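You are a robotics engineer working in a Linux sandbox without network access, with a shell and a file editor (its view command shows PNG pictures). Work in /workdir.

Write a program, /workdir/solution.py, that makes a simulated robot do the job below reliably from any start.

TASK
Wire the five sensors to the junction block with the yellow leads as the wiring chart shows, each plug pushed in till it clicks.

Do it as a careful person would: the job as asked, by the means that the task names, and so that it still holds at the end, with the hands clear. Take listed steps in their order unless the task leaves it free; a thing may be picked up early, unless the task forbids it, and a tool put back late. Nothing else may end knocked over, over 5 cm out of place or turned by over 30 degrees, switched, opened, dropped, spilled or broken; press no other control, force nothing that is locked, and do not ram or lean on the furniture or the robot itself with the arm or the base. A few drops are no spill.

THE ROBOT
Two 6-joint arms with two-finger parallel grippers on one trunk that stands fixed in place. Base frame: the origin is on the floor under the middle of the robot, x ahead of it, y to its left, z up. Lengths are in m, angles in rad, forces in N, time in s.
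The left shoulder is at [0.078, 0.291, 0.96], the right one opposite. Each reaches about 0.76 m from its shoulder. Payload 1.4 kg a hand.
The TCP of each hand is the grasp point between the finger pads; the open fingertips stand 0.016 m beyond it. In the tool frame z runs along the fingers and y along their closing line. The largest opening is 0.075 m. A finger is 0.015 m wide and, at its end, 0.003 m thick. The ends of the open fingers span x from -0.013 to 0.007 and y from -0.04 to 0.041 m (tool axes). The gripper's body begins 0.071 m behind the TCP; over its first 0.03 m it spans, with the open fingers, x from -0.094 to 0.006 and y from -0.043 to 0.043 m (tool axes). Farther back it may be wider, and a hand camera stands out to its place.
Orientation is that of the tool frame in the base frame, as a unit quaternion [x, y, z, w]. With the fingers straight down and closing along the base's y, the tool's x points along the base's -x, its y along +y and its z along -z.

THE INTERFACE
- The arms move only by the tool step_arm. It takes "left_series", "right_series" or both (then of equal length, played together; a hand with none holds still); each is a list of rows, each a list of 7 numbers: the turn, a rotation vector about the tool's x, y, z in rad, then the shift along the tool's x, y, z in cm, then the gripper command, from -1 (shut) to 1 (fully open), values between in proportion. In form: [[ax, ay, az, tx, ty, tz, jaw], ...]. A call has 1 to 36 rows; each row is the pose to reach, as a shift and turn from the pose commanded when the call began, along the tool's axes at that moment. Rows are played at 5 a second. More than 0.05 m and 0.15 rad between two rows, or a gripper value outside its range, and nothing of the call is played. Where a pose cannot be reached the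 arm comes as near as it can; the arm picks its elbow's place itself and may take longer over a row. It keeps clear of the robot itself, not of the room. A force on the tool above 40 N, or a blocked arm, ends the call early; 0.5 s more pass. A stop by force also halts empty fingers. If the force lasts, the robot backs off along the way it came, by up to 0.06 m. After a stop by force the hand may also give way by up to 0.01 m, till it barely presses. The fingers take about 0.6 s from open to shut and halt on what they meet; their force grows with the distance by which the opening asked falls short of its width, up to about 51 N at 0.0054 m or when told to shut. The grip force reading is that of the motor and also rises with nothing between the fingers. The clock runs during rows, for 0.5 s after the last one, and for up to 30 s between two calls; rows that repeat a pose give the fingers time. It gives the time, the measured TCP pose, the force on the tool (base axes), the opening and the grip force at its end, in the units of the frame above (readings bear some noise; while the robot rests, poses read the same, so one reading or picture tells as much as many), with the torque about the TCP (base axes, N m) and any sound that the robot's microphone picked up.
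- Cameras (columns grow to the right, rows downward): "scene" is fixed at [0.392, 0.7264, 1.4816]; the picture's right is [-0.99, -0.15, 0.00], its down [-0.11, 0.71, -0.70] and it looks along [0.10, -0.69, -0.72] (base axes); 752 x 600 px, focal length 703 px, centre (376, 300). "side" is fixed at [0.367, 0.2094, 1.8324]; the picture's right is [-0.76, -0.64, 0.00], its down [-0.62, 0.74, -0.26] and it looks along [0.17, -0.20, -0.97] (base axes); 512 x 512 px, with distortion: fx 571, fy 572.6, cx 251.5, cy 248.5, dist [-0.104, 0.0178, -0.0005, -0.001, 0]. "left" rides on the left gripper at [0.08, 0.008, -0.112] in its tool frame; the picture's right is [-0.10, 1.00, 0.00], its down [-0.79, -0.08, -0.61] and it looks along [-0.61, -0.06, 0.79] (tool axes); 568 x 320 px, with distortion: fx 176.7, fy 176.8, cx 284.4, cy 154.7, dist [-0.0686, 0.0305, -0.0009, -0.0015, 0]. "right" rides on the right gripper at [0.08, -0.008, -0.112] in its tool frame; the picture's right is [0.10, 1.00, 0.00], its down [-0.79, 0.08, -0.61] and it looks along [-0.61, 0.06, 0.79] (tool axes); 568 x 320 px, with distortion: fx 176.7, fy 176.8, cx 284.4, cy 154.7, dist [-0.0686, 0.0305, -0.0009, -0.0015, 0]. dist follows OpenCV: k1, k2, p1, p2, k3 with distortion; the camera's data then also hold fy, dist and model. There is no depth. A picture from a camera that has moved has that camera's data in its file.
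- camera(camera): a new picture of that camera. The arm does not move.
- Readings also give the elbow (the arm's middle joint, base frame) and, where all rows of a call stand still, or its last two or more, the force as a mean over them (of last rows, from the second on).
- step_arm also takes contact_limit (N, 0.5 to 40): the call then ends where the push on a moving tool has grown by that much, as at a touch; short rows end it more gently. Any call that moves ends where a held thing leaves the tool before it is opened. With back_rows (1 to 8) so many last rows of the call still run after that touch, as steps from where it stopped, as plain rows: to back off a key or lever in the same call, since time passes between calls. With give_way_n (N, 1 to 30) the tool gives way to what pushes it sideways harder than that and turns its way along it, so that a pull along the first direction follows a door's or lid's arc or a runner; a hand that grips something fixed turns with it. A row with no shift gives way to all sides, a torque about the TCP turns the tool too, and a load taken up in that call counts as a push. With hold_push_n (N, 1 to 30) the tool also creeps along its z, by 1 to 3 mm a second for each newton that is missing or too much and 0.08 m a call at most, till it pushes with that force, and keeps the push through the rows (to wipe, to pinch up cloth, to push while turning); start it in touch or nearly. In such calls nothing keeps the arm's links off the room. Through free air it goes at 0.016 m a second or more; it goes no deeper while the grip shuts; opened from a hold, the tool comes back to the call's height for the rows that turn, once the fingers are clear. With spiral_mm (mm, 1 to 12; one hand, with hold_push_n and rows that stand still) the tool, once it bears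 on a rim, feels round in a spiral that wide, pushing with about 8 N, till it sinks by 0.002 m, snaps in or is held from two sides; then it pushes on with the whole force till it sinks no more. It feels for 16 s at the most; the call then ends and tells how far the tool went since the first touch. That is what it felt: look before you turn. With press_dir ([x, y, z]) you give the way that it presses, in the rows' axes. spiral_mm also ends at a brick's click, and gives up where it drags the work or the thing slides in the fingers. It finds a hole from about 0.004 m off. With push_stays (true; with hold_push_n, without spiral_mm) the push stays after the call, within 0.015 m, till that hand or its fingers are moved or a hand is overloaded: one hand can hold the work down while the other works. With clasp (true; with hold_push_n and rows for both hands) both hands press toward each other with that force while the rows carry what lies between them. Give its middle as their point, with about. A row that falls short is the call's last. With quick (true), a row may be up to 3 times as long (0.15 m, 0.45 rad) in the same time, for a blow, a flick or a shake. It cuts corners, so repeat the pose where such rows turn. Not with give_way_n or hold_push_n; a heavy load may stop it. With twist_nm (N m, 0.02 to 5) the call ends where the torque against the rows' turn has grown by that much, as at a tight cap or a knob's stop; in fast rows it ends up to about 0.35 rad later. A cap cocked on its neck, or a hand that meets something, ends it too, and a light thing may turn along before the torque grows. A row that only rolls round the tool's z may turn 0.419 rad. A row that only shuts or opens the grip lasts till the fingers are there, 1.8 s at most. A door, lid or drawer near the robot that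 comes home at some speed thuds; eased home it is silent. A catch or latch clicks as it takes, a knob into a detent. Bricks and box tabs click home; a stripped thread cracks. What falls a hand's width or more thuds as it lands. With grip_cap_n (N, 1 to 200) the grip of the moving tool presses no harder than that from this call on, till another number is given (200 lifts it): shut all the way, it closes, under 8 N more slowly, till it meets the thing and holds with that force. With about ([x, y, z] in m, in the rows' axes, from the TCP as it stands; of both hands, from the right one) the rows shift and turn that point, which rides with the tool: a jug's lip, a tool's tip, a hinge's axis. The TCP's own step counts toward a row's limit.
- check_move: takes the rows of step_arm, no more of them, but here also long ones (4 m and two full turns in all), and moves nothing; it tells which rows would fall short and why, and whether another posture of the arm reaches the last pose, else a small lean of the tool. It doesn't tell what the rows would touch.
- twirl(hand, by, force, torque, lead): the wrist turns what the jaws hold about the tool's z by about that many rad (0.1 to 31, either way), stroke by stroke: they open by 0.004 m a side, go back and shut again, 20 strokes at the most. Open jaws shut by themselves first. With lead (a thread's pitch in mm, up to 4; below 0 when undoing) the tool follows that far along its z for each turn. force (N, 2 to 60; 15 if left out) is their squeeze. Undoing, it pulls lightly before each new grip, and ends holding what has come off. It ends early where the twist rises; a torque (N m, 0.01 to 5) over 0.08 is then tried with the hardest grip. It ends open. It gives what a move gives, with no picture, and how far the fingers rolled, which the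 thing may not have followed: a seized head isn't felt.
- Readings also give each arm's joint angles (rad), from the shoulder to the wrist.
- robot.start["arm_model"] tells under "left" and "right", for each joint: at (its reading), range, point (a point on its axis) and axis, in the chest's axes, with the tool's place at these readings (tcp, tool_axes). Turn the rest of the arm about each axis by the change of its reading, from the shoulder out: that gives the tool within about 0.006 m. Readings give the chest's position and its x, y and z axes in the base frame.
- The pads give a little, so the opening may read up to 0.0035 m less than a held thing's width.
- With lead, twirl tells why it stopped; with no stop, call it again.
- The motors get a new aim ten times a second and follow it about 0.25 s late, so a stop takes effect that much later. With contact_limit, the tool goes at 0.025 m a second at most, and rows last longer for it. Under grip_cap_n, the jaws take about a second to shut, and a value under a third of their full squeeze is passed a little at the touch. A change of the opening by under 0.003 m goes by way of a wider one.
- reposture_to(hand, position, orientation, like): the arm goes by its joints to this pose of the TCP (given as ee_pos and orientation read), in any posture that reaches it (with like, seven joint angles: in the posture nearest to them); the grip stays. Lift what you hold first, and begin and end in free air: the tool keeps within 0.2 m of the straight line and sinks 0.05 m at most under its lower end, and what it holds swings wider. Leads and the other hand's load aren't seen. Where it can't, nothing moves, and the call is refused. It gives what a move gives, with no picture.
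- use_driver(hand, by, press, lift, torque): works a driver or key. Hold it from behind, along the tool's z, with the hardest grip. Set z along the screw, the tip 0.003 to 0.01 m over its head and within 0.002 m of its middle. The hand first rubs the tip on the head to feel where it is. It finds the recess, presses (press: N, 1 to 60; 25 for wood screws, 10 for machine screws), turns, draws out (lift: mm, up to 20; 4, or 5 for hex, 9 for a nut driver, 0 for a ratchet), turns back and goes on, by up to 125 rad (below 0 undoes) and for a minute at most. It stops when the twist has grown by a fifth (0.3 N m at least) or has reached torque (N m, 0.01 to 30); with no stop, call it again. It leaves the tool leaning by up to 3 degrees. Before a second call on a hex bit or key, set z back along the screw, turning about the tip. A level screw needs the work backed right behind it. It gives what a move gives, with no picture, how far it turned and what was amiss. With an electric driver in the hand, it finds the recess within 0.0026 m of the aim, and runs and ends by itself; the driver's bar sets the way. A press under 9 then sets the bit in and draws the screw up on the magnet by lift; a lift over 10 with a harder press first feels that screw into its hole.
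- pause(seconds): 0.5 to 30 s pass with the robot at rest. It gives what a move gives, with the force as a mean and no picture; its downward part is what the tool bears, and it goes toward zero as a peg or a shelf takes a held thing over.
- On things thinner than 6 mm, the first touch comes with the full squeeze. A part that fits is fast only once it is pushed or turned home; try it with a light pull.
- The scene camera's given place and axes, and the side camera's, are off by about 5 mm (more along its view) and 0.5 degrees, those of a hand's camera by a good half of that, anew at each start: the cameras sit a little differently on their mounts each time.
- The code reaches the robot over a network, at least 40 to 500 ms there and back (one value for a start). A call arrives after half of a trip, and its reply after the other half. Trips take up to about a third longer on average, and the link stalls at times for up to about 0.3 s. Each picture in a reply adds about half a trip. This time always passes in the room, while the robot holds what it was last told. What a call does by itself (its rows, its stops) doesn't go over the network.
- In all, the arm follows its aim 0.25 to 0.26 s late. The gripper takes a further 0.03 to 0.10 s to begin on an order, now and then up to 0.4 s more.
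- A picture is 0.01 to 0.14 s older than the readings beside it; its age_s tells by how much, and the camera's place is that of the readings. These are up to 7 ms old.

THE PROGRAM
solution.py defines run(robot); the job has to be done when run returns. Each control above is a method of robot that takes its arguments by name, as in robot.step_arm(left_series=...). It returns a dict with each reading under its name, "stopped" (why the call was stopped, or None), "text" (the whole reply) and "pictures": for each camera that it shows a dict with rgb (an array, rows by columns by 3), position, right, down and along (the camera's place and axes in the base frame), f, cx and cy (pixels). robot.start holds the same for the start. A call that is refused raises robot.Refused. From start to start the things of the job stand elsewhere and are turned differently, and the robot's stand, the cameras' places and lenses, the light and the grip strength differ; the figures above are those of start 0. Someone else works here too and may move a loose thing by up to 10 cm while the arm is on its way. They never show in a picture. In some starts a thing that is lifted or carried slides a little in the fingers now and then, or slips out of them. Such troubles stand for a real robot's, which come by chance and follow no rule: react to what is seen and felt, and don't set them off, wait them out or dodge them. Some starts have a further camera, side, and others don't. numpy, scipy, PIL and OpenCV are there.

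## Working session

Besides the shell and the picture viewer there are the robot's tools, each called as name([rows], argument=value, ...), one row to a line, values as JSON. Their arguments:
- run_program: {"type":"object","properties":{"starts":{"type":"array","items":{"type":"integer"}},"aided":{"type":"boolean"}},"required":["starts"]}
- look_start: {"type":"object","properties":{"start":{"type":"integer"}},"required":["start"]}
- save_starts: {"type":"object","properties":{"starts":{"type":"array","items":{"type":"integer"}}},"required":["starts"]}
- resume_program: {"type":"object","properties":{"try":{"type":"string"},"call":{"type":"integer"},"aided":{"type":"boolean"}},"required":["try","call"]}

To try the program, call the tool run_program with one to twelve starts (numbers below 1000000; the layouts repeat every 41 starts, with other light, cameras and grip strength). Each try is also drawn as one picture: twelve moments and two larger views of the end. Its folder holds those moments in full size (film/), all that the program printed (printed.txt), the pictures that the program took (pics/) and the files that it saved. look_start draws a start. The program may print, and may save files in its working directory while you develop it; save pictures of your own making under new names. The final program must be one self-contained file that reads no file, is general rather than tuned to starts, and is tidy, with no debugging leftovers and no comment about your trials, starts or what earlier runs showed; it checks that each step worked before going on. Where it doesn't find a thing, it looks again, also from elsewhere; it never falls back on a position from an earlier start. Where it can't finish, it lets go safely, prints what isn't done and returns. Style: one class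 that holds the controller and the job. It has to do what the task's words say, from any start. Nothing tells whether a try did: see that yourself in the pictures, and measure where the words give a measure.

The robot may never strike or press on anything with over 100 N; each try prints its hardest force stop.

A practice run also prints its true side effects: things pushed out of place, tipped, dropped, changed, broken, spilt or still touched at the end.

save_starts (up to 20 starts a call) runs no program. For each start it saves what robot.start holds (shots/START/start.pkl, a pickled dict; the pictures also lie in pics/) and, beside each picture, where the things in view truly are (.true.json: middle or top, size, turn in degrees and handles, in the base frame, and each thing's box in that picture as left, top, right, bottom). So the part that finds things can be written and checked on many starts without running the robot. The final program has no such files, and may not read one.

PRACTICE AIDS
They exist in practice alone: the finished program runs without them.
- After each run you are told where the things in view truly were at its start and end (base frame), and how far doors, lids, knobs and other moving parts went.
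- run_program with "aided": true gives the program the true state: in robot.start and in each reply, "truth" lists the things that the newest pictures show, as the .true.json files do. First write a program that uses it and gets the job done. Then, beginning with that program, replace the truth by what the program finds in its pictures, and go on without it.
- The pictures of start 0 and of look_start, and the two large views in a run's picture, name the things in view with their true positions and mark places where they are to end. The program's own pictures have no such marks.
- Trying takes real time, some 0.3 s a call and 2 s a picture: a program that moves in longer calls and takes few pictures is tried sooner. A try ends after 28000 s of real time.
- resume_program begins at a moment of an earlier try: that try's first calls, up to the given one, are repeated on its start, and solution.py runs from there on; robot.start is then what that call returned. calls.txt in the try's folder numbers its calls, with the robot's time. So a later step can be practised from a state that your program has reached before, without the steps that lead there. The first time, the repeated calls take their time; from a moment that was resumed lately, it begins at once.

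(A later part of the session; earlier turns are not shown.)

```bash
cd /workdir; cat src/70_job.py
```

```text
    # ----------------------------------------------------------------------- the job

    def calibrate(self, hand, views, aside):
        """Look at the plate from three poses; True if the arm's errors have become known."""
        side = HANDS[hand]
        out = max(0.0, 0.33 - self.plate[0, 3])
        for place, z, x in (((out, (aside + 0.02) * side, 0.14), (0.3, 0, -1), (-1, 0, 0)),
                            ((out / 2, aside * side, 0.09), (0.3, 0.1 * side, -1), (0, side, 0)),
                            ((out, aside * side, 0.12), (0.7, -0.3 * side, -1), (-1, 0, 0))):
            self.travel(hand, pose(axes(z, x), apply(self.plate, place)), 0.1)
            views.append(self.look(hand))
            self.p('calibrate', hand, views[-1].fixed, np.round(views[-1].support))  #DEV
        self.stretch(hand)
        done = sum(view.fixed for view in views) >= 2 and self.fix_fingers(views)
        self.park(hand)
        return done

    def stretch(self, hand):
        """Look at the plate's far end, which shows how the arm sags at full stretch."""
        foot = self.links[hand].foot
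        out = unit((apply(self.plate, [0, -0.3 * HANDS[hand], 0]) - foot) * [1, 1, 0])
        place = (foot + 0.68 * out) * [1, 1, 0] + (self.plate[2, 3] + 0.08) * UP
        self.travel(hand, pose(axes(0.5 * out - UP, -out), place), 0.1)
        self.look(hand)
        self.p('stretch', hand, self.log[-1]['view']['fixed'], np.round(self.log[-1]['view']['support']))  #DEV

    def look_ahead(self, hand):
        """A view from a hand held high before the robot."""
        self.play(hand, [np.array([0, -0.1, 0.15, 0.9, 0, 0])] * 2)
        view = self.look(hand, fix=False)
        self.park(hand)
        return view

    def prepare(self):
        """Find the plate, calibrate the arms and cameras on it and read the chart.

        Gives what could not be found, or None.
        """
        start = {name: self.view_of(name, picture)
                 for name, picture in self.robot.start["pictures"].items()}
        views = {hand: [start[hand]] for hand in HANDS}
        for hand in HANDS:
            self.relax(hand)
            self.park(hand)
            views[hand].append(self.look(hand, fix=False))
        fixed = [self.look(name) for name in ("scene", "side") if name in start]
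        if not any(map(self.find_plate, itertools.chain(fixed, map(self.look_ahead, HANDS)))):
            return "the junction block"
        for view in fixed:
            found = self.register(view, np.diag([0.008, 0.008, 0.012] + [0.012] * 3) ** 2)
            if found:
                view.pose = self.cameras[view.name] = view.pose @ nudge(found[0])
                self.empty[view.name] = self.above_sockets(view)
        if not all(any(self.calibrate(hand, views[hand], aside) for aside in (0.14, 0.2, 0.1))
                   for hand in HANDS):
            return "the block and the fingertips in the hands' cameras"
        views = fixed + [view for hand in HANDS for view in views[hand] if view.fixed]
        if self.read_chart(views) or self.read_chart(
                views + [view for hand in HANDS for view in self.look_from(hand, 0.8, [0.1])]):
            return None
        return "the wiring chart"

    def open_spots(self, plug, height):
        """Spots on the table beside the plate that a plug's lead is long enough for."""
        spots = apply(self.plate, [(x, y, TABLE_Z * MM + height) for x in (0.085, 0.11, 0.14, 0.17)
                                   for y in np.arange(-0.38, 0.43, 0.04)])
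        return spots[distance(spots, plug.other) < LEAD * (0.88 if plug.tied else 1.2)]

    def plan_place(self, hand, style, plug, socket):
        """A clear place where a hand can lay a plug so that it can be taken to its socket."""
        plain = self.styles("plug")[0]
        style = Record(**{**vars(style), "lean": 0, "yaw": np.pi * round(style.yaw / np.pi),
                          "tilt": np.clip(style.tilt, -0.5, 0.4)})
        places = [Record(waist=spot, way=turn(angle * UP) @ self.plate[:3, 0])
                  for spot in self.open_spots(plug, PLUG_RADIUS)
                  for angle in np.radians(np.arange(75, 286, 15))]
        held = self.grip_pose(places[0], plain)[1]
        able = [other for other in HANDS if self.plan_pivot(other, held, socket)]
        for place, clutter in zip(places, self.clutter(self.layout.views, places)):
            place.goal = self.grip_pose(place, style)[0]
            tangle = self.tangle(place.goal) + self.tangle(self.grip_pose(place, plain)[0])
            place.cost = (4 * distance(place.waist, plug.waist) + 10 * clutter + 0.4 * tangle
                          - 0.3 * place.way @ (plug.way + unit(place.waist - plug.other)))
        best = None
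        for place in sorted(places, key=lambda place: place.cost):
            if best and best.cost < place.cost:
                break
            if able and self.room(hand, place.goal) > 0.004:
                grips = [self.grip_pose(Record(waist=place.waist, way=turn(a * UP) @ place.way),
                                        plain)[0] for a in (0.3, -0.3)]
                room = max(min(self.room(other, grip) for grip in grips) for other in able)
                place.cost += 60 * max(0.005 - room, 0)
                best = place if not best or place.cost < best.cost else best
        return best

    def remote(self, plug, pushed=0.0):
        """Whether a plug, if its cable pushed it on by so much, lies too far out for a grip."""
        if not plug or plug.socket is not None:
            return False
        plug = Record(waist=plug.waist + pushed * plug.way, way=plug.way)
        square = [style for style in self.styles("shift") if abs(np.sin(style.yaw)) < 0.3]
        return self.on_plate(plug.waist)[0] > 0.15 and not any(
            self.plan_grip(hand, plug, square) for hand in HANDS)

    def tow(self, hand, far):
        """Raise a held plug high over the plate, so that its lead draws its far end in."""
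        foot = self.links[hand].foot
        for y in np.linspace(far.waist[1], foot[1], 20):
            place = np.array([max(self.plate[0, 3] - 0.08, 0.3), y, self.table + 0.42])
            out = unit((place - foot) * [1, 1, 0])
            goal = pose(axes(out - 0.8 * UP, -out), place)
            if self.room(hand, goal) > 0.005:
                self.p('tow', self.on_plate(far.waist), self.on_plate(place))  #DEV
                self.travel(hand, goal)
                self.look('scene', tag='tow')  #DEV
                return

    def plug_in(self, plug, socket, tries):
        """Take a lying plug to its socket. None if there is no way to, else whether it clicked."""
        options = []
        for hand in HANDS:
            style = self.plan_grip(hand, plug, self.styles("plug"))
            plan = style and self.plan_pivot(hand, self.grip_pose(plug, style)[1], socket)
            if plan:
                across = max(0, -HANDS[hand] * self.mouth(socket)[1])
                options.append((style.cost + plan.cost + 3 * across, hand, style))
        if not options or (tries < 6 and self.remote(plug.mate)):
            return None
        _, hand, style = sorted(options)[tries // 4 % len(options)]
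        self.p('PLUG', socket, self.on_plate(plug.waist), plug.way, (hand, style.yaw, style.tilt, style.lean))  #DEV
        held = self.pick(hand, plug, style)
        if not held:
            return False
        self.report(hand, held, 'lifted')  #DEV
        held, height = self.see_held([self.look(hand)], held), 0.02
        self.report(hand, held, 'seen')  #DEV
        plan = self.plan_pivot(hand, held, socket)
        self.p('pivot plan', plan and (int(plan.wall), plan.azimuth, plan.angle))  #DEV
        if plan and held.match > 0.14 and abs(distance(held.tip, held.pinch) - GRIP) < 0.006:
            self.lift(hand, plug)
            upright, height = self.pivot(hand, held, plan), CRUISE
            held = upright or self.turned(held, plan.angle)
            if upright and self.seat(hand, upright, socket):
                self.seated.add(socket)
                self.let_go(hand)
                self.wall_misses /= 2
                plug.waist, plug.checked = self.mouth(socket), False
                return True
            self.wall_misses[plan.wall] += 1
        place = self.plan_place(hand, style, plug, socket) or Record(
            waist=plug.waist, goal=self.grip_pose(plug, style)[0])
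        self.p('ASIDE', self.on_plate(place.waist), self.opening(hand))  #DEV
        self.lay_down(hand, held, place.goal, height)
        plug.waist, plug.checked = place.waist, False
        return False

    def lift(self, hand, plug):
        """Lift a plug toward its lead's other end, so that this stays where it is."""
        slack = 0.1 * ramp(distance(plug.waist, plug.other), 0.3, 0.45)
        self.travel(hand, shifted(self.tool(hand), 0.14 * UP + slack * unit(plug.other - plug.waist)),
                    -np.inf)

    def shift(self, plug, socket, tries):
        """Take a plug to a better place. None if there is no way to, else whether it was done."""
        styles = {hand: self.plan_grip(hand, plug, self.styles("shift", tries)) for hand in HANDS}
        for hand in sorted((hand for hand in HANDS if styles[hand]), key=lambda h: styles[h].cost):
            place = self.plan_place(hand, styles[hand], plug, socket)
            if place:
                self.p('SHIFT', self.on_plate(plug.waist), hand, styles[hand], self.on_plate(place.waist), place.way)  #DEV
                held = self.pick(hand, plug, styles[hand])
                if held and self.remote(plug.mate):
                    self.tow(hand, plug.mate)
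                    self.travel(hand, shifted(place.goal, 0.2 * UP))
                if held:
                    self.lay_down(hand, held, place.goal, 0.02)
                    plug.waist, plug.checked = place.waist, False
                return bool(held)
        return None

    def plan_drag(self, hand, plug, spot, styles):
        """The pose to which to pull a spot of a plug's cable, so that it follows into the open."""
        places = []
        for waist in self.open_spots(plug, CABLE_RADIUS):
            way = unit((plug.waist - waist) * [1, 1, 0])
            pull = distance(plug.waist, waist) - spot.length
            end = self.on_plate(waist + spot.length * way)
            if pull > 0.03:
                places.append(Record(waist=waist, way=way, cost=abs(end[0] - 0.11) + 0.25 * pull))
        for place in sorted(places, key=lambda place: place.cost)[:12]:
            style = self.plan_grip(hand, place, styles)
            if style:
                return self.grip_pose(place, style)[0]
        return None

    def drag(self, plug, _, tries):
        """Pull a plug out by its cable. None if there is no way to, else whether it was done."""
        line = plug.line.points
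        spots = [Record(waist=line[k], way=unit(line[k - 1] - line[k + 1]),
                        length=distance(line[k], plug.waist), missed=0)
                 for k in range(2 + tries % 3, len(line) - 1, 3)]
        if plug.line.cost > 14:
            return None
        costs = self.clutter(self.layout.views, spots) + [2 * spot.length for spot in spots]
        for index, hand in itertools.product(np.argsort(costs), HANDS):
            style = self.plan_grip(hand, spots[index], self.styles("cable"))
            goal = style and self.plan_drag(hand, plug, spots[index], [
                other for other in self.styles("cable") if abs(other.yaw - style.yaw) < 1.6])
            if goal is not None:
                self.p('DRAG', self.on_plate(plug.waist), hand, style, self.on_plate(spots[index].waist), self.on_plate(goal[:3, 3]))  #DEV
                held = self.pick_cable(hand, spots[index], style)
                if held:
                    self.lay_down(hand, held, goal, -0.01)
                    plug.checked = False
                return bool(held)
        return None

    def corner(self, side):
        """The chart's left (-1) or right (1) front corner."""
        return apply(self.chart, [side * CARD[0, 3], 0, 0])

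    def snagged(self, plug):
        """The side on which a plug's cable runs into the chart's foot, or nearly so; else 0."""
        near, far = apply(np.linalg.inv(self.chart), [plug.waist, plug.other])
        side = np.sign(near[0])
        if plug.tied or not side * far[0] < CARD[0, 3] < side * near[0]:
            return 0
        return side * (np.interp(CARD[0, 3], (side * far[0], side * near[0]),
                                 (far[2], near[2])) < 0.014)

    def plan_stop(self, hand, x):
        """The pose in which open fingertips touch the chart either side of this x, or None."""
        for roll, pitch in itertools.product((0, 0.2, -0.2, 0.4, -0.4), (0.2, 0.1, 0, -0.1)):
            rotation = (self.chart[:3, :3] @ turn([0, 0, roll]) @ turn([-pitch, 0, 0])
                        @ axes((0, 0, -1), (0, -1, 0)))
            spot = apply(self.chart, [x, 0.028 + 0.03 * abs(roll), 0])
            tool = pose(rotation, spot - rotation @ (FINGER_APEX * [1, 0, 1]))
            if (self.margin(hand, self.posture(hand, tool)) > 0.05
                    and self.room(hand, shifted(tool, -0.04 * self.plate[:3, 0])) > 0.012):
                return tool
        return None

    def plan_pull(self, hand, held, ends, other):
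        """The poses that take a held plug along a line, clear of the other hand in that pose."""
        centres, radii = self.hand_balls(AJAR)
        way, options = unit((ends[1] - ends[0]) * [1, 1, 0]), []
        for yaw, lean, tilt in itertools.product(np.linspace(-0.8, 0.8, 5),
                                                 np.linspace(-0.6, 0.6, 5), (0, -0.3, -0.6)):
            heading = turn(yaw * UP) @ way
            rotation = turn(lean * heading) @ axes(heading * np.sin(tilt) - UP * np.cos(tilt),
                                                   heading)
            tools = [pose(rotation, end - rotation @ held.pinch) for end in ends]
            apart = (distance(apply(tools[0], centres)[:, None], apply(other, centres))
                     - radii - radii[:, None]).min()
            room = min(apart - 0.03, *(self.room(hand, tool) - 0.004 for tool in tools))
            options.append((2 * abs(yaw) + abs(lean) - tilt - 300 * min(room, 0), tools))
        self.p('plan pull', round(min(o[0] for o in options), 2))  #DEV
        return min(options, key=lambda option: option[0])[1]

    def crossing(self, views, end):
        """The x on the chart's foot from which a taut cable runs to this point."""
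        xs = np.arange(-0.2, 0.2, 0.002)
        feet = apply(self.chart, np.outer(xs, [1, 0, 0]))[:, None]
        points = feet + np.arange(0.006, 0.06, 0.002)[:, None] * unit(end - feet)
        seen = sum(sample(self.lead_maps(view), project(view, points))[..., CABLE] for view in views)
        return xs[blur(seen, 2).mean(1).argmax()]

    def free(self, plug, socket, tries):
        """Free a lead from the chart's foot. None if there is no way to, else whether it worked."""
        other, hand = sorted(HANDS, key=lambda hand: HANDS[hand] * self.snag)
        styles = [style for style in self.styles("shift", tries) if abs(style.yaw) < 1.5]
        style = self.plan_grip(hand, plug, styles)
        self.p('FREE', self.on_plate(plug.waist), hand, style and (style.yaw, style.tilt, style.lean))  #DEV
        held = style and self.pick(hand, plug, style)
        if not held:
            return style and False
        corner, foot = self.corner(self.snag), apply(self.chart, [0.13 * self.snag, 0, 0])
        way = unit(self.chart[:3, :3] @ [-self.variant * self.snag, 0, 1])
        first, last = self.plan_pull(hand, held, foot + np.outer(distance(foot, plug.waist) + [-0.08, 0.15], way), self.tool(other))
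        self.travel(hand, first, 0.05)
        stop = None
        for pull in np.arange(0, 0.36, 0.015):
            goal = shifted(first, pull * way)
            if self.room(hand, goal) < 0 or not self.glide(hand, goal, 0.005) or not self.holds_plug(hand):
                break
            views = [self.look(name) for name in self.cameras]
            self.follow_chart(views)
            self.p('pull', pull, self.err(hand, goal)[0], self.force(hand), stop is not None and self.err(other, stop)[0], np.round(1000 * (self.chart_place - self.chart_home)), self.opening(hand))  #DEV
            if stop is None and distance(self.corner(self.snag), corner) > 0.01:
                x = self.crossing(views, apply(self.tool(hand), held.tip - TAIL * held.way))
                stop = self.plan_stop(other, self.snag * min(self.snag * x + 0.02, 0.162))
                self.p('crossing', x, stop is not None)  #DEV
                if stop is not None:
                    self.jaw[other], before = 0.075, shifted(stop, 0.03 * self.chart[:3, 2])
                    beside = shifted(before, 0.15 * self.snag * self.chart[:3, 0])
                    self.travel(other, beside) and self.glide(other, before) and self.glide(other, stop, 0.005)
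        self.glide(hand, shifted(self.tool(hand), -0.05 * way))
        if stop is not None:
            self.glide(other, before)
            self.glide(other, beside)
            self.park(other)
        self.follow_chart([self.look(name) for name in self.cameras])
        self.snag, place = 0, self.plan_place(hand, style, plug, socket)
        self.lay_down(hand, held, place.goal, 0.02)
        plug.waist, plug.checked = place.waist, False
        return not self.snag

    def next_plugs(self):
        """The plugs that may go in next, each with its socket.

        A begun lead is finished first. The inner sensors and the leads nearest to the block come
        before the others, which the loops of the finished leads then leave in the open.
        """
        plugs = [end for end in self.layout.ends if end.real and end.socket is None]
        if any(end.socket is not None for end in self.layout.ends) or not plugs:
            return [(plug, self.wiring[plug.mate.socket]) for plug in plugs if plug.tied]
        sensor = min(set(SENSORS) - self.seated, key=lambda s: abs(SOCKETS[s, 1]))
        first = min(plugs, key=lambda plug: (not plug.mate) + np.sum(
            np.abs(self.on_plate([plug.waist, plug.other])) @ [1, 0.25, 0]))
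        lead = sorted(filter(None, (first, first.mate)),
                      key=lambda plug: plug.waist[1] * SOCKETS[sensor, 1])
        return sorted(zip(lead, (self.wiring[sensor], sensor)), key=lambda end: self.remote(end[0]))

    def advance(self, tries, failures):
        """Do one step toward the next click; True if it worked. Failures bring other steps first."""
        plugs = self.next_plugs()[::-1 if failures // 6 % 2 else 1]
        steps = [(self.shift, end) for end in plugs[1:] if tries < 6
                 and self.remote(end[0], pushed=0.12) and not self.remote(end[0])]
        self.snag = self.snag or max((self.snagged(plug) for plug, _ in plugs), key=abs, default=0)
        if self.snag and len(plugs) == 2 and tries < 10:
            steps.insert(0, (self.free, min(plugs, key=lambda end: self.snag * end[0].waist[1])))
        first = (None, None, self.shift, self.drag)[failures % 4]
        order = sorted((self.plug_in, self.shift, self.drag), key=lambda step: step != first)
        for step, (plug, socket) in steps + [(step, end) for end in plugs for step in order]:
            done = step(plug, socket, tries)
            if done is not None:
                return done
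        return False

    def wire(self):
        """Plug in lead after lead, for as long as that makes headway."""
        tries = failures = most = 0
        views = self.inspect()
        while tries < 24 and len(self.seated) < len(SOCKETS):
            self.survey(views, closely=failures > 1)
            failures = 0 if self.layout and self.advance(tries, failures) else failures + 1
            views = self.inspect()
            tries = 0 if len(self.seated) > most else tries + 1
            most = max(most, len(self.seated))

    def withdraw(self):
        """Put down what the hands still hold, and park them."""
        for hand in HANDS:
            if self.plate is not None and not self.parked(hand):
                self.relax(hand)
                if self.jaw[hand] <= PINCH:
                    tool = self.tool(hand)
                    self.glide(hand, shifted(tool, (self.table + 0.02 - tool[2, 3]) * UP),
                               contact_limit=15)
                self.let_go(hand)
            self.park(hand)

    def work(self):
        """Do the job, and say what is left of it."""
        try:
            missing = self.prepare()
            if missing:
                print(f"Could not make out {missing}.")
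            else:
                self.wire()
        except self.robot.Refused as refusal:
            print(f"The robot refused a move: {refusal}")
            with contextlib.suppress(self.robot.Refused):
                self.withdraw()
        left = [name for socket, name in enumerate(NAMES) if socket not in self.seated]
        print(f"Not plugged in: {', '.join(left)}." if left else "All five sensors are wired.")


def run(robot):
    Wiring(robot).work()
```

```bash
cd /workdir; cat src/20_move.py src/35_chart.py src/60_survey.py
```

```text
    # -------------------------------------------------------------------- motion

    def note(self, reply):
        self.reading = reply
        self.sounds += str(reply.get("heard", "")).replace(",", " ").split()
        return reply

    def force(self, hand):
        return np.array(self.reading.get(hand + "_mean force",
                                         self.reading[hand + "_contact_force"]))

    def rows(self, hand, origin, postures):
        origin = self.forward(hand, origin)
        moves = [between(origin, self.forward(hand, q)) for q in postures]
        return {hand + "_series": [np.r_[m[3:], 100 * m[:3], self.jaw[hand] / 0.0375 - 1].tolist()
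                                   for m in moves]}

    def relax(self, hand):
        """Command the arm to be where it is, so that its command is known again."""
        here = self.read_pose(hand)
        self.aim[hand] = self.joints(hand)
        self.load[hand] = self.pull[hand] = np.zeros(6)
        for away in (0, 0.005, 0.015):
            goal = shifted(here, [away, 0, away])
            try:
                self.note(self.robot.reposture_to(
                    hand=hand, position=goal[:3, 3].tolist(),
                    orientation=Rotation.from_matrix(goal[:3, :3]).as_quat().tolist(),
                    like=list(self.reading[hand + "_joint angles"])))
            except self.robot.Refused:
                continue
            self.aim[hand] = self.inverse(hand, goal)
            return

    def play(self, hand, postures, **options):
        """Command these postures in turn, in steps short enough; True if all were played."""
        path = [self.aim[hand]]
        for goal in postures:
            start = path[-1]
            for count in itertools.count(1):
                steps = [start + (goal - start) * k / count for k in range(count + 1)]
                tools = [self.forward(hand, q) for q in steps]
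                moves = np.array([between(a, b) for a, b in zip(tools, tools[1:])])
                if (np.linalg.norm(moves.reshape(-1, 2, 3), axis=2) < (0.04, 0.14)).all():
                    break
            path += steps[1:]
        for first in range(0, len(path) - 1, 36):
            part = path[first:first + 37]
            reply = self.note(self.robot.step_arm(**self.rows(hand, part[0], part[1:]), **options))
            self.aim[hand] = part[-1]
            if reply["stopped"] or "out of reach" in reply["text"]:
                self.relax(hand)
                return False
        return True

    def set_jaw(self, hand, opening, rows=2, **options):
        self.jaw[hand] = opening
        return self.play(hand, [self.aim[hand]] * rows, **options)

    @staticmethod
    def lag(q):
        """How far each joint trails its command through friction."""
        return JOINT_LAG * [1, 0.55 + 1.1 * max(np.sin(q[1]), 0), 1, 1, 1, 1]

    def strain(self, hand, q, push, point):
        """How far the commands must lead the soft joints for a point of the tool to push so."""
        return self.jacobian(hand, q, point).T @ push / JOINT_STIFFNESS

    def glide(self, hand, goal, step=0.02, push=(0, 0, 0), point=(0, 0, 0), urge=2.0, **options):
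        """Take the tool along a straight line, at its end pushing with a point of it.

        Each joint's command leads by its friction; a joint that fell short before leads by more,
        up to urge times as much.
        """
        q = self.joints(hand)
        start = self.tool(hand)
        move = between(start, goal)
        before = self.load[hand]
        after = self.pull[hand] + self.strain(hand, self.posture(hand, goal), push, point)
        count = int(np.ceil(max(np.linalg.norm(move[:3]) / step, np.linalg.norm(move[3:]) / 0.1,
                                np.abs(after - before).max() / 0.015, 1)))
        lead, path = self.aim[hand] - q - before, []
        for k in range(1, count + 1):
            ahead = self.posture(hand, start @ nudge(move * k / count))
            way, lag = np.sign(ahead - q), self.lag(ahead)
            share = ramp(np.abs(ahead - q) * count, 0.0005, 0.002)
            lead = np.clip(lead + share * (way * np.maximum(way * lead, 0.7 * lag) - lead),
                           -urge * lag, urge * lag)
            path.append(ahead + lead + before + (after - before) * k / count)
            q = ahead
        self.load[hand] = after
        return self.play(hand, path + path[-1:], **options)

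    def settle(self, hand, goal, point, within, tries=4):
        """Close in on a pose until a point of the tool is within these x, y, z bounds of it.

        With a plug in the hand, what the joints trail by beyond their friction is the pull of
        its cable, and is made up for.
        """
        for _ in range(tries):
            if (np.abs(apply(goal, point) - apply(self.tool(hand), point)) < within).all():
                break
            if self.holds_plug(hand):
                lag = self.lag(self.joints(hand))
                lead = self.aim[hand] - self.joints(hand) - self.load[hand]
                pull = self.pull[hand] + lead - np.clip(lead, -1.5 * lag, 1.5 * lag)
                self.load[hand] = self.pull[hand] = np.clip(pull, -7 * lag, 7 * lag)
            self.glide(hand, goal, 0.008)

    def route(self, hand, goal, height):
        """Postures up to this height over the plate, across, and down."""
        first, last = self.joints(hand), self.nearest_posture(hand, goal)
        if self.parked(hand):
            first[0] = 0.6 * HANDS[hand]
        ends = np.array([self.tool(hand, first)[:3, 3], goal[:3, 3]])
        tops = np.c_[ends[:, :2], np.maximum(ends[:, 2], self.plate[2, 3] + height)]
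        count = int(max(np.linalg.norm(tops[1] - tops[0]) / 0.035,
                        np.abs(last - first).max() / 0.12)) + 2
        rise, fall = ((tops - ends)[:, 2] / 0.035 + 2).astype(int)
        stations = [(0, p) for p in np.linspace(ends[0], tops[0], rise)[1:-1]]
        stations += zip(np.linspace(0, 1, count), np.linspace(*tops, count))
        stations += [(1, p) for p in np.linspace(tops[1], ends[1], fall)[1:-1]]
        path = []
        for share, place in stations:
            rotation = self.tool(hand, first + share * (last - first))[:3, :3]
            path.append(self.nearest_posture(hand, pose(rotation, place)))
        return path + [last]

    def travel(self, hand, goal, height=CRUISE):
        path = self.route(hand, goal, height)
        self.load[hand] = self.pull[hand] = np.zeros(6)
        return self.play(hand, path + path[-1:])

    def parked(self, hand):
        return HANDS[hand] * self.joints(hand)[0] > 1.5

    def park(self, hand):
        """Swing an arm out to its side, clear of the other arm and of the cameras' views."""
        if self.parked(hand):
            return
        ahead, aside = (np.array([HANDS[hand] * swing, -0.1, 0.15, 1.35, 0, 0])
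                        for swing in (0.6, 1.75))
        path = [ahead] if self.plate is None else self.route(hand, self.tool(hand, ahead), 0.2)
        self.load[hand] = self.pull[hand] = np.zeros(6)
        self.play(hand, path + [aside])

    # ------------------------------------------------------------ the wiring chart

    def cards(self, places):
        """The chart's poses for rows of x and y on the plate's axes, and its turn."""
        poses = np.tile(np.eye(4), (len(places), 1, 1))
        poses[:, :3, :3] = turn(places * UP) @ axes((-np.cos(CARD_LEAN), 0, np.sin(CARD_LEAN)),
                                                    (0, -1, 0))
        poses[:, :3, 3] = places * [1, 1, 0] + (TABLE_Z + 4) * MM * UP
        return self.plate @ poses

    def fit_chart(self, views, place, spread, draws):
        """The place near this one where the chart's colours best match the views, and how well."""
        marks = [(SQUARE_X + d, d, 0) for d in (-10, 0, 10)] + [(x, 0, 2) for x in (-201, 170)]
        marks += [(DIGIT_X + 17 * a, 11 * b, 1) for a in (1, -1) for b in (1, -1)]
        marks = np.array([(x, y + d, kind) for x, d, kind in marks for y in ROW_Y])
        kinds, points = np.eye(3)[marks[:, 2]], marks * [MM, MM, 0]
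        maps = [self.colour_maps(view.rgb) for view in views]
        maps = [blur(np.dstack([m[:YELLOW].max(0), m[YELLOW], 0.3 * m[WHITE]]), 1.5) for m in maps]

        def score(offsets):
            cards = self.cards(place + offsets)
            world = points @ cards[:, :3, :3].transpose(0, 2, 1) + cards[:, None, :3, 3]
            seen = sum(sample(m, project(view, world)) for m, view in zip(maps, views))
            return np.sqrt((seen * kinds).sum(2) / len(views)).mean(1)

        offsets, match = self.climb(score, spread, draws)
        return place + offsets, match

    def follow_chart(self, views):
        """Find the chart again, in case it has moved."""
        for spread, draws in (([0.03, 0.03, 0.12], 1500), ([0.15, 0.15, 0.8], 30000)) if views else ():
            place, match = self.fit_chart(views, self.chart_place, spread, draws)
            if match > 0.5:
                self.chart, self.chart_place = self.cards(place[None])[0], place
                self.p('follow', np.round(1000 * (place - self.chart_home)), round(match, 2))  #DEV
                return

    def read_rows(self, view, card):
        """For each row of the chart, how well it shows each colour and each digit."""
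        patch = np.stack(np.meshgrid(np.arange(-20, 21), np.arange(-22, 23), [0]), -1)[:, :, 0]
        glyphs = [blur(cv2.polylines(np.zeros((35, 27), np.float32), [np.add(digit, (13, 17))],
                                     False, 1, 5), 1.5) for digit in DIGITS]
        palette = np.log(np.array(list(COLOURS.values())[:YELLOW]) + 10)
        maps, votes = self.colour_maps(view.rgb), np.zeros((2, len(ROW_Y), 5))
        for row, y in enumerate(ROW_Y):
            square = project(view, apply(card, (0.3 * patch + (SQUARE_X, y, 0)) * MM))
            if sample(maps[:YELLOW].max(0), square).min() > 0.2:
                tint = np.log(sample(view.rgb, square).mean((0, 1)) + 10)
                votes[0, row] = np.exp(-(tint - palette).var(1) / 0.1)
            field = project(view, apply(card, (patch + (DIGIT_X, y, 0)) * MM))
            ink = -sample(view.rgb[..., :2].mean(2), field, np.nan)
            if np.isfinite(ink).all() and sample(maps[YELLOW], field).mean() > 0.25:
                fits = np.array([cv2.matchTemplate(ink, glyph, cv2.TM_CCOEFF_NORMED).max()
                                 for glyph in glyphs])
                votes[1, row] = ramp(fits.max(), 0.7, 0.9) * np.exp(25 * (fits - fits.max()))
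        return votes

    def read_chart(self, views):
        """Find the chart and read which sensor goes to which port; True if beyond doubt."""
        place, match = self.fit_chart(views, np.array([0.35, 0, 0]), [0.2, 0.3, 0.45], 30000)
        votes = np.zeros((2, len(ROW_Y), 5))
        for view in views:
            seen, _ = self.fit_chart([view], place, [0.015, 0.015, 0.04], 500)
            votes += self.read_rows(view, self.cards(seen[None])[0])
        orders = np.array(list(itertools.permutations(range(5))))
        totals = votes[:, np.arange(5), orders].sum(2)
        self.p('chart', place, match, np.diff(np.sort(totals)[:, -2:]).ravel(), *orders[totals.argmax(1)])  #DEV
        if np.diff(np.sort(totals)[:, -2:]).min() < 0.6:
            return False
        self.chart, self.chart_place = self.cards(place[None])[0], place
        self.chart_home = place  #DEV
        for colour, port in orders[totals.argmax(1)].T.tolist():
            self.wiring.update({SENSORS[colour]: port, port: SENSORS[colour]})
        return True

    # ------------------------------------------------------------ telling the leads apart

    def mouth(self, socket):
        return apply(self.plate, SOCKETS[socket])

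    def loose_plugs(self, views, count):
        """The count best plugs that these views show, each plug once."""
        for view in views:
            view.plugs = getattr(view, "plugs", None) or self.find_plugs(view)
        plugs = []
        for plug in sorted((p for view in views for p in view.plugs), key=lambda p: -p.match):
            bodies = [other.waist + np.arange(-0.02, 0.021, 0.005)[:, None] * other.way
                      for other in plugs]
            if plug.match > 0.25 and all(distance(b, plug.waist).min() > 0.0095 for b in bodies):
                plugs.append(Record(**vars(plug), socket=None, checked=False, missed=0))
        for plug, old in itertools.product(plugs, self.layout.ends if self.layout else []):
            if old.socket is None and distance(plug.waist, old.waist) < 0.012:
                plug.missed = old.missed
                if old.checked and abs(plug.way @ old.way) > 0.9:
                    plug.waist, plug.way, plug.checked = old.waist, old.way, True
        return plugs[:count]

    def remembered(self, ends):
        """What the last survey says against each two of these ends being one lead's.

        As in a layout's regrets, the last two rows and columns stand for ends that aren't seen.
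        """
        if not self.layout:
            return 0
        apart = distance([[end.waist] for end in ends], [old.waist for old in self.layout.ends])
        apart = np.pad(apart, (0, 2), constant_values=0.05)
        stayed = apart < 0.012
        moves = np.where(stayed, 0, 1 + 30 * apart + 6 * stayed.any(0) + 6 * stayed.any(1)[:, None])
        costs = moves[:, None, :, None] + moves[None, :, None, :] + self.layout.regrets / 2
        return np.minimum(costs.min((2, 3)), 20)

    def reopen(self, socket):
        """Note that a plug has come out of this socket, and which lead it belongs to."""
        self.seated.remove(socket)
        if self.layout and self.wiring[socket] in self.seated:
            self.layout.ends[:0] = [Record(waist=self.mouth(s), socket=s)
                                    for s in (socket, self.wiring[socket])]
            self.layout.regrets = np.pad(self.layout.regrets, (2, 0), constant_values=100)
            self.layout.regrets[[0, 1], [1, 0]] = 0

    @staticmethod
    def regrets(costs, count):
        """For each two ends, how much dearer the cheapest count pairs get if they are a pair."""
        @functools.lru_cache(None)
        def best(free, pairs):
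            if pairs == 0 or len(free) < 2 * pairs:
                return 1e6 * pairs
            first, rest = min(free), free - {min(free)}
            return min(best(rest, pairs),
                       *(costs[first, other] + best(rest - {other}, pairs - 1) for other in rest))

        ends = range(len(costs))
        totals = costs + [[best(frozenset(ends) - {a, b}, count - 1) if a != b else 1e6
                           for b in ends] for a in ends]
        return totals - totals.min()

    def clutter(self, views, places):
        """How much lies on the table around each of these places for a plug."""
        around = np.array(list(itertools.product(np.arange(-0.04, 0.031, 0.005),
                                                 np.arange(-0.024, 0.025, 0.003))))
        points = [place.waist + around @ [place.way, np.cross(UP, place.way)] for place in places]
        black, _, cable, valid = sum(sample(self.lead_maps(view), project(view, points)).mean(1)
                                     for view in views).T
        return (black + cable + 0.01) / (valid + 0.05)

    def sort_out(self, views):
        """The loose plugs and the seated ends of unfinished leads, each with its mate if seen."""
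        unfinished = [pair for pair in self.wiring.items() if not set(pair) <= self.seated]
        plugs = self.loose_plugs(views, len(SOCKETS) - len(self.seated) + 2)
        if not plugs:
            return None
        ends = plugs + [Record(waist=self.mouth(s), socket=s)
                        for s, _ in unfinished if s in self.seated]
        traces, lines = zip(*(self.trace(view, plugs) for view in views))
        loose, known = len(plugs), len(ends)
        costs = np.full((known + 2,) * 2, 10.0)
        costs[:loose, :loose] = np.minimum(np.mean(traces, 0) + np.min(traces, 0), 44) / 2
        places = np.array([end.waist for end in ends])
        costs[:known, :known] += 100 * (distance(places[:, None], places) > LEAD + 0.07)
        costs += self.remembered(ends)
        for plug, own in zip(plugs, zip(*lines)):
            plug.line = min(own, key=lambda line: line.cost)
        doubts = np.array([70 * max(0.5 - plug.match, 0) + 0.5 * plug.line.cost + 4 * plug.missed
                           for plug in plugs] + [-1000] * (known - loose) + [24, 24])
        regrets = self.regrets(costs + doubts + doubts[:, None],
                               min(len(unfinished), known + 2) // 2)
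        for end, row, doubt in zip(ends, regrets, doubts):
            end.real = row.min() < 1e-6
            end.mate = ends[row.argmin()] if end.real and row.argmin() < known else None
            end.margin, end.doubt = np.sort(row)[1], doubt
            end.other, end.tied = (end.mate or end).waist, (end.mate or end).socket is not None
        sure = sum(bool(end.mate) and end.doubt < 12 and (end.socket is None or end.margin > 6)
                   for end in ends) == len(unfinished)
        return Record(ends=ends, regrets=regrets, sure=sure, views=views)

    def look_from(self, hand, tilt, asides):
        """Views from a hand over the plate at these distances from its middle."""
        views, self.jaw[hand] = [], 0.075
        for y in asides:
            place = apply(self.plate, [0.04 + 0.1 * tilt, y * HANDS[hand], CRUISE])
            self.travel(hand, pose(axes((np.sin(tilt), 0, -np.cos(tilt)), (-1, 0, 0)), place))
            views.append(self.look(hand))
        self.park(hand)
        return views

    def above_sockets(self, view):
        """The colours that a view shows where each socket's plug would stand."""
        points = self.mouth(slice(None))[:, None] + np.arange(0, 0.056, 0.002)[:, None] * UP
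        colours = sample(view.rgb, project(view, points))
        return np.log(colours / np.percentile(view.rgb, 75, axis=(0, 1)) + 0.1)

    def inspect(self):
        """Clear views from the fixed cameras; a socket that looks empty again counts as open."""
        for hand in HANDS:
            self.park(hand)
        views = [self.look(name) for name in self.cameras]
        if views and self.seated:
            change = np.mean([np.abs(self.above_sockets(view) - self.empty[view.name])
                              for view in views], (0, 2, 3))
            socket = min(self.seated, key=lambda s: change[s])
            if change[socket] < 0.35: self.p('FAINT', socket, change[socket])  #DEV
            if change[socket] < (0.7 if "pop" in self.sounds else 0.18):
                self.p('UNSEATED', socket)  #DEV
                self.reopen(socket)
        self.sounds = []
        return views

    def survey(self, views, closely):
        """See how the leads lie, by these views and where needed from the hands as well."""
        layout = None if closely else self.sort_out(views)
        if not (layout and layout.sure):
            for hand in HANDS:
                views = views + self.look_from(hand, 0.1, [0.32, 0.1])
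            layout = self.sort_out(views)
        self.layout = layout
```

```bash
cd /workdir; cat src/50_hand.py src/45_held.py
```

```text
    # ------------------------------------------------------------- picking a plug

    def grip_pose(self, plug, style):
        """The pose that grips a lying plug with the fingertips down, and how it is then held."""
        heading = turn(style.yaw * UP) @ plug.way
        rotation = turn(style.lean * heading) @ axes(
            heading * np.sin(style.tilt) - UP * np.cos(style.tilt), heading)
        point = plug.waist + (WAIST - style.back) * plug.way
        corners = np.vstack([(FINGER[:3] + [-style.toe, style.radius + MM, MM]) * [1, side, 1]
                             for side in (1, -1)]) @ rotation.T + point
        depth = ((corners[:, 2] - self.ground(corners)) / rotation[2, 2]).max()
        pinch = np.array([style.toe, 0, depth])
        way = rotation.T @ heading * np.sign(np.cos(style.yaw))
        return (pose(rotation, point - rotation @ pinch),
                Record(pinch=pinch, way=way, tip=pinch + style.back * way))

    @staticmethod
    def styles(kind, tries=0):
        """Ways to grip, the best first: a plug to plug it in or to shift it, or a cable."""
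        yaws, leans = np.array([0, 0.25, -0.25]), np.array([0, 0.13, -0.13, 0.26, -0.26])
        tilts, back, radius, toe = (0.35, 0.25, 0.12), GRIP, PLUG_RADIUS, 0
        if kind != "plug":
            yaws = np.add.outer([0, np.pi], np.linspace(-1, 1, 9)).ravel()
            tilts, back, radius, toe = (0, 0.4, -0.3, -0.55, -0.8), WAIST, CABLE_RADIUS, -0.006
        if kind == "shift":
            leans, radius = np.r_[leans, 0.38, -0.38], PLUG_RADIUS
            back = (WAIST, 0.017, 0.036)[tries % 3]
        return sorted((Record(yaw=yaw, tilt=tilt, lean=lean, back=back, radius=radius, toe=toe * tilt,
                              cost=1.5 * abs(np.sin(yaw)) + 1.5 * abs(lean) + abs(tilt - tilts[0]))
                       for yaw, tilt, lean in itertools.product(yaws, tilts, leans)),
                      key=lambda style: style.cost)

    def plan_grip(self, hand, plug, styles):
        """The best of these ways to grip that has room and some reach to spare, or None."""
        best, lowest = None, np.inf
        for style in styles if distance(plug.waist[:2], self.links[hand].foot[:2]) < 0.75 else ():
            if style.cost >= lowest:
                break
            tool, held = self.grip_pose(plug, style)
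            cost = style.cost + 3 * max(0.12 - self.margin(hand, self.posture(hand, tool)), 0)
            if cost < lowest and held.pinch[2] < 0.0152 and all(
                    self.room(hand, shifted(tool, up * UP)) > 0.003 for up in (0, 0.03)):
                best, lowest = style, cost
        return best

    def opening(self, hand):
        return self.reading[hand + "_opening"]

    def holds_plug(self, hand):
        return 0.011 < self.opening(hand) < 0.0142

    def lower(self, hand, goal):
        """Bring the fingertips down in this pose till they touch the table; the pose there."""
        self.settle(hand, shifted(goal, 0.013 * UP), np.zeros(3), (0.0015, 0.0015, 0.004))
        for depth in (0.003, 0.006, 0.009, 0.012):
            self.glide(hand, shifted(goal, -depth * UP), 0.004, urge=1.3)
            height = self.tool(hand)[2, 3] - goal[2, 3]
            if height + depth > 0.0025:
                break
        if height > 0.0025:
            # A finger stands on a cable or on the plate's edge: draw it in and go on down.
            self.p('high', *self.err(hand, goal))  #DEV
            self.glide(hand, shifted(goal, height * UP), urge=0.5)
            self.set_jaw(hand, self.jaw[hand] - 0.006, grip_cap_n=GENTLE)
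            self.glide(hand, shifted(goal, -0.002 * UP), 0.003, urge=1)
        self.p('landed', *self.err(hand, goal), self.force(hand))  #DEV
        return shifted(goal, min(height, 0) * UP)

    def approach(self, hand, thing, style, fit):
        """Set the open fingers down around a plug or a cable, guided by the hand's camera.

        Gives the pose there, or None.
        """
        def goal(height):
            return shifted(self.grip_pose(thing, style)[0], height * UP)

        self.jaw[hand] = (AJAR + 0.016 * abs(np.sin(style.yaw))) / abs(np.cos(style.yaw))
        if not self.travel(hand, goal(0.06)):
            return None
        planned = thing.way
        for height, reach, swing in ((0.025, 0.014, np.pi), (0.013, 0.006, 0.3)):
            view = self.look(hand)
            seen = fit(view, thing.waist, thing.way, reach, swing, 9000)
            self.p('pick fit', self.on_plate(seen.waist), seen.way, seen.match)  #DEV
            if seen.match < 0.25:
                thing.missed += 1
                return None
            if not view.fixed:
                seen.waist = self.fix_height(view, seen.waist, thing.waist)
            thing.waist, thing.way, thing.checked, thing.missed = seen.waist, seen.way, True, 0
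            if thing.way @ planned < 0.8 or self.room(hand, goal(0)) < -0.002:
                return None
            self.glide(hand, goal(height))
        if (self.jaw[hand] - AJAR) * abs(style.lean) > 0.003:
            # Wide open, the lower finger of a leaning hand meets the table too early.
            self.lower(hand, goal((self.jaw[hand] - AJAR) * abs(style.lean) / 2))
            self.set_jaw(hand, AJAR, rows=4, grip_cap_n=GENTLE)
        return self.lower(hand, goal(0))

    def pick(self, hand, plug, style):
        """Grip a lying plug; how it is held, or None."""
        if self.approach(hand, plug, style, self.fit_plug) is None:
            return None
        goal, held = self.grip_pose(plug, style)
        self.set_jaw(hand, PINCH, rows=6, grip_cap_n=GENTLE)
        self.p('gentle', self.opening(hand), *self.err(hand, goal))  #DEV
        self.set_jaw(hand, PINCH, rows=3, grip_cap_n=FIRM)
        self.p('shut', self.opening(hand), self.reading[hand + '_gripper_force'], *self.err(hand, goal))  #DEV
        if not self.holds_plug(hand):
            self.let_go(hand)
            return None
        held.tip = held.tip + held.way * ((goal - self.tool(hand))[:3, 3] @ plug.way)
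        self.glide(hand, shifted(goal, 0.03 * UP), 0.01)
        return held

    def pick_cable(self, hand, spot, style):
        """Grip a cable that lies on the table; how it is held, or None."""
        goal = self.approach(hand, spot, style, self.fit_cable)
        if goal is None:
            return None
        self.glide(hand, goal, push=-2 * UP, urge=1)
        self.set_jaw(hand, 0, rows=6, grip_cap_n=2 * GENTLE)
        self.glide(hand, shifted(goal, 0.02 * UP), 0.01)
        self.p('cable', self.opening(hand)); self.look(hand, False)  #DEV
        if self.opening(hand) < MM:
            self.let_go(hand)
            return None
        return self.grip_pose(spot, style)[1]

    def lay_down(self, hand, held, goal, height):
        """Put what the hand holds on the table, in a pose as for gripping it there."""
        goal = shifted(goal, max(self.table + 0.004 - apply(goal, held.tip)[2], MM) * UP)
        if self.travel(hand, shifted(goal, 0.025 * UP), height):
            self.glide(hand, goal, 0.008)
        self.let_go(hand)

    def let_go(self, hand):
        self.pull[hand] = np.zeros(6)
        self.glide(hand, self.tool(hand), urge=1)
        self.set_jaw(hand, max(AJAR, self.opening(hand) + 0.012), rows=3, grip_cap_n=FIRM)
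        self.glide(hand, shifted(self.tool(hand), 0.04 * UP), 0.01)

    # ------------------------------------------------- turning a plug and plugging it in

    def holding(self, held, tip, azimuth, slant=0.0):
        """The tool's pose with a held plug's tip here and its tail slanting away by so much."""
        out = turn(azimuth * UP) @ self.plate[:3, 0]
        tilt = self.angle(held) - slant
        rotation = axes(out * np.sin(tilt) - UP * np.cos(tilt), -out)
        return pose(rotation, tip - rotation @ held.tip)

    @staticmethod
    def angle(held):
        """The angle between a held plug and the fingers."""
        return np.arctan2(held.way[0], held.way[2])

    @staticmethod
    def turned(held, angle):
        """The held plug once it has turned in the fingers to this angle."""
        way = np.array([np.sin(angle), 0, np.cos(angle)])
        centre = held.pinch - 0.0015 * held.way
        return Record(pinch=centre + 0.0015 * way, way=way,
                      tip=centre + way * np.linalg.norm(held.tip - centre))

    def plan_seat(self, hand, held, socket):
        """The best azimuth from which to plug in, or None."""
        options = []
        for azimuth in np.arange(-1.6, 1.61, 0.2):
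            tool = self.holding(held, self.mouth(socket), azimuth)
            room = min(self.room(hand, shifted(tool, -PIN * UP), -15 * UP, held.tip),
                       self.room(hand, shifted(tool, 0.03 * UP)))
            if room > 0.002:
                options.append(Record(azimuth=azimuth,
                                      cost=0.5 * abs(azimuth) + 100 * max(0.012 - room, 0)))
        return min(options, key=lambda option: option.cost, default=None)

    def pivot_pose(self, held, plan, slant):
        """The pose in which the held plug touches the wall at this slant."""
        clear = max(PIN_RADIUS * np.cos(slant), PLUG_RADIUS * np.cos(slant) - PIN * np.sin(slant))
        return self.holding(self.turned(held, plan.angle + slant),
                            plan.spot + clear * self.plate[:3, 0], plan.azimuth, slant)

    def plan_pivot(self, hand, held, socket):
        """Where and how far to turn a held plug so that it can go into this socket, or None."""
        apart = np.abs(WALLS[:, 1] - SOCKETS[socket, 1])
        walls, tolls = np.flatnonzero(apart < 0.2), 1.5 * apart + 0.3 * self.wall_misses
        for other in self.seated:
            tolls += 0.5 * np.exp(-((WALLS[:, 1] - SOCKETS[other, 1]) / 0.06) ** 2)
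        plans = []
        for angle in (0.6, 0.48, 0.38, 0.28, 0.18):
            seat = self.plan_seat(hand, self.turned(held, angle + 0.05), socket)
            for wall, azimuth in itertools.product(walls, (0, 0.25, -0.25) if seat else ()):
                cost = seat.cost + abs(angle - 0.4) + 2 * abs(azimuth) + tolls[wall]
                plans.append(Record(wall=wall, spot=apply(self.plate, WALLS[wall]),
                                    azimuth=azimuth, angle=angle, cost=cost))
        for plan in sorted(plans, key=lambda plan: plan.cost):
            if all(self.room(hand, self.pivot_pose(held, plan, slant), -3 * self.plate[:3, 0],
                             held.tip) > 0.002 for slant in (self.angle(held) - plan.angle, 0.1)):
                return plan
        return None

    def pivot(self, hand, held, plan):
        """Stand the plug upright in a light grip by pressing it against a wall; how it is held."""
        out, slant = turn(plan.azimuth * UP) @ self.plate[:3, 0], self.angle(held) - plan.angle
        start = self.pivot_pose(held, plan, slant)
        if not self.travel(hand, shifted(start, 0.012 * out + 0.01 * UP)):
            return None
        self.look(hand)
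        if not self.holds_plug(hand):
            return None
        self.settle(hand, shifted(start, 0.003 * out), held.tip, (0.004, 0.004, 0.002), 2)
        self.set_jaw(hand, PINCH, rows=4, grip_cap_n=LIGHT)
        flat, gaps = apply(self.pivot_pose(held, plan, 0), held.pinch), [1, 1]
        for push in np.arange(0.8, 6.3, 0.6):
            slant = max(slant - 0.3, 0)
            if not (self.glide(hand, self.pivot_pose(held, plan, slant), 0.003, -push * out, held.tip)
                    and self.holds_plug(hand)):
                break
            gaps.append((apply(self.tool(hand), held.pinch) - flat) @ out)
            if gaps[-1] < -0.0043 or (gaps[-1] < 0.0005 and gaps[-2] - gaps[-1] < 0.0012):
                break
        self.p('pivot', push, np.round(1000 * np.array(gaps[2:]), 1), self.reading[hand + '_gripper_force'])  #DEV
        self.set_jaw(hand, 0 if self.holds_plug(hand) else PINCH, rows=3, grip_cap_n=FIRM)
        view = self.look(hand, fix=False)
        wall = self.surface(view, plan.spot, self.plate[:3, 0])
        self.report(hand, self.turned(held, plan.angle), 'flat')  #DEV
        self.glide(hand, shifted(self.tool(hand), 0.006 * out), 0.01)
        self.glide(hand, shifted(self.tool(hand), 0.006 * out + 0.04 * UP))
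        if not self.holds_plug(hand):
            return None
        return self.report(hand, self.see_held([view, self.look(hand)], self.turned(held, plan.angle), wall), 'walled' if wall else 'unwalled')  #DEV
        return self.see_held([view, self.look(hand)], self.turned(held, plan.angle), wall)

    def press(self, hand, held, rotation, force):
        """Push the held plug down where it stands; how high its tip then is."""
        goal = pose(rotation, apply(self.tool(hand), held.tip) - rotation @ held.tip)
        self.glide(hand, goal, 0.002, -force * UP, held.tip, urge=1)
        self.p('press', force, np.round(1000 * (apply(self.tool(hand), held.tip) - self.at_mouth), 1), self.force(hand))  #DEV
        return apply(self.tool(hand), held.tip)[2]

    def push_home(self, hand, held, tool):
        """Lower the plug from over its socket, push it in and rock it; True once it clicks."""
        heard, top = len(self.sounds), apply(tool, held.tip)
        for _ in range(3):
            self.settle(hand, shifted(tool, 0.004 * UP), held.tip, (0.0007, 0.0007, 0.002), 3)
            self.look(hand)
            if distance(apply(self.tool(hand), held.tip)[:2], top[:2]) < MM:
                break
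        self.glide(hand, shifted(tool, -0.002 * UP), 0.002, urge=1)
        self.look(hand, False); self.report(hand, held, 'touch')  #DEV
        side, depths = tool[:3, 1], []
        for force, nod, roll in ((4, 0, 0), (9, 0, 0), (15, 0, 0), (16, 0.12, 0), (16, -0.12, 0),
                                 (17, 0, 0.1), (17, 0, -0.1), (20, 0, 0)):
            rock = turn(nod * side + roll * np.cross(side, UP))
            depths.append(top[2] - self.press(hand, held, rock @ tool[:3, :3], force))
            if "snap" in self.sounds[heard:]:
                return True
            if force == 15 and depths[2] < 0.005 and depths[2] - depths[0] < 0.002:
                break
        self.look(hand, False); self.report(hand, held, 'failed')  #DEV
        self.press(hand, held, tool[:3, :3], 1)
        return "snap" in self.sounds[heard:]

    def seat(self, hand, held, socket):
        """Plug in an upright plug, feeling around if its pin misses the hole; True if it clicks."""
        def over(plan, ahead, aside):
            tool = self.holding(held, self.mouth(socket), plan.azimuth)
            return shifted(tool, (ahead * np.cross(tool[:3, 1], UP) + aside * tool[:3, 1]) * MM)

        self.at_mouth = self.mouth(socket)  #DEV
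        for height, *offset in ((0.1, 0, 0), (0, -2, 0), (0, 2, 0), (CRUISE, 0, 0), (0, -4, 0),
                                (0, 0, 2), (0, 0, -2)):
            plan = self.plan_seat(hand, held, socket)
            if not plan:
                break
            tool = over(plan, *offset)
            near = distance(tool[:2, 3], self.tool(hand)[:2, 3]) < 0.045
            if not self.travel(hand, shifted(tool, 0.02 * UP), height if near else CRUISE):
                break
            views = [self.look(hand)]
            self.settle(hand, shifted(tool, 0.008 * UP), held.tip, 0.003, 2)
            seen = self.see_held(views + [self.look(hand)], held)
            self.report(hand, held, 'over'); self.report(hand, seen, 'again')  #DEV
            if not self.holds_plug(hand) or seen.match < 0.14:
                break
            if distance(seen.tip, held.tip) > 0.003:
                held, plan = seen, self.plan_seat(hand, seen, socket)
                if not plan:
                    break
                tool = over(plan, 0, 0)
                self.glide(hand, shifted(tool, 0.01 * UP))
            if self.push_home(hand, held, tool):
                return True
            self.glide(hand, shifted(self.tool(hand), 0.02 * UP), 0.005)
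        return False

    @staticmethod
    def plug_edges():
        """Points on a plug's edges: along, facing, across, normal ahead and across, three weights.

        The weights count a step from black to lighter, a step of any kind and a step to yellow.
        """
        rows = [(along, radius * np.cos(angle), radius * np.sin(angle), ahead, 0, *weights)
                for along, radius, angles, ahead, weights in (
                    (0.3, 0.5, (-1.6, 1.6), 1, (0, 5, 0)),
                    (10, 6.3, (-1, -0.8, -0.6, 0.6, 0.8, 1), 1, (0, 3, 0)),
                    (19, 5.8, np.linspace(-0.8, 0.8, 7), 1, (10, 0, 0)),
                    (50.8, 1.9, (-0.4, 0, 0.4), -1, (0, 0, 3))) for angle in angles]
        rows += [(along, 0, side * radius, -taper, side, *weights) for side in (1, -1)
                 for along, radius, taper, weights in (
                     *((s, 6.3, 0, (0, 2, 0)) for s in range(11, 19, 2)),
                     *((s, 5.8, 0, (3, 0, 0)) for s in range(20, 28, 2)),
                     *((41 + s, 5 - 0.55 * s, 0.4, (3, 0, 0)) for s in range(3)),
                     *((45 + s, 3.2 - 0.12 * s, 0.1, (2, 0, 0)) for s in (0, 2, 4)))]
        return np.array(rows).T * np.array([MM] * 5 + [0.005] * 3)[:, None]

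    def held_score(self, view, tips, ways):
        """How well the edges of plugs, given in the tool's frame, match a hand's view."""
        along, facing, across, ahead, outward, *weights = self.plug_edges()[:, :, None]
        eye = self.camera_in_hand(view)
        tips, ways = tips[:, None], ways[:, None]
        rays = unit(tips - along * ways - eye[:3, 3])
        sides = unit(np.cross(ways, rays))
        points = tips - along * ways + facing * np.cross(ways, sides) + across * sides
        normals = 1.1 * (ahead * np.cross(rays, sides) + outward * sides)
        rgb = view.rgb / np.percentile(view.rgb[..., 1], 75)
        image = np.dstack([np.tanh(rgb), np.log(rgb + 0.1) @ [1, 1, -1]]).astype(np.float32)
        step = (sample(image, project(view, points + normals, eye))
                - sample(image, project(view, points - normals, eye)))
        steps = step[..., :3].mean(2), np.abs(step[..., :3]).mean(2), step[..., 3]
        return sum(kind @ weight[:, 0] for kind, weight in zip(steps, weights))

    def surface(self, view, point, normal):
        """A surface of the plate in the frame of a tool that bears on it; None if unseen."""
        found = self.register(view, np.diag([0.003] * 3 + [0.012] * 3) ** 2)
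        if not found:
            return None
        frame = self.camera_in_hand(view) @ np.linalg.inv(view.pose @ nudge(found[0]))
        return Record(point=apply(frame, point), normal=frame[:3, :3] @ normal)

    def see_held(self, views, held, wall=None):
        """How the plug lies in the fingers, by views of it.

        Its distance from the camera follows from a wall that it touched, else from the pinch.
        """
        def plugs(offsets):
            ways = turn(offsets[:, 3:] * [0, 1, 0]) @ held.way
            tips = held.pinch + ways * (np.linalg.norm(held.tip - held.pinch) + offsets[:, 2:3])
            if wall:
                clear = np.minimum(*((tips - along * ways - wall.point) @ wall.normal
                                     for along in (PIN, 0.024)))
                tips = tips + np.outer(PLUG_RADIUS - clear, wall.normal)
            return tips + offsets[:, :3] * [1, 1, 0], ways

        def score(offsets):
            misfit = (np.log1p((offsets[:, 1:] / [0.003, 0.003, 0.1]) ** 2).sum(1)
                      + (offsets[:, 0] / 0.0004) ** 2)
            return (np.mean([self.held_score(view, *plugs(offsets)) for view in views], 0)
                    - 0.01 * misfit)

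        offsets, match = self.climb(score, [0.0006, 0.0025, 0.007, 0.4], 4000)
        (tip,), (way,) = plugs(offsets[None])
        return Record(pinch=tip + way * (way @ (held.pinch - tip)), tip=tip, way=way, match=match)
```

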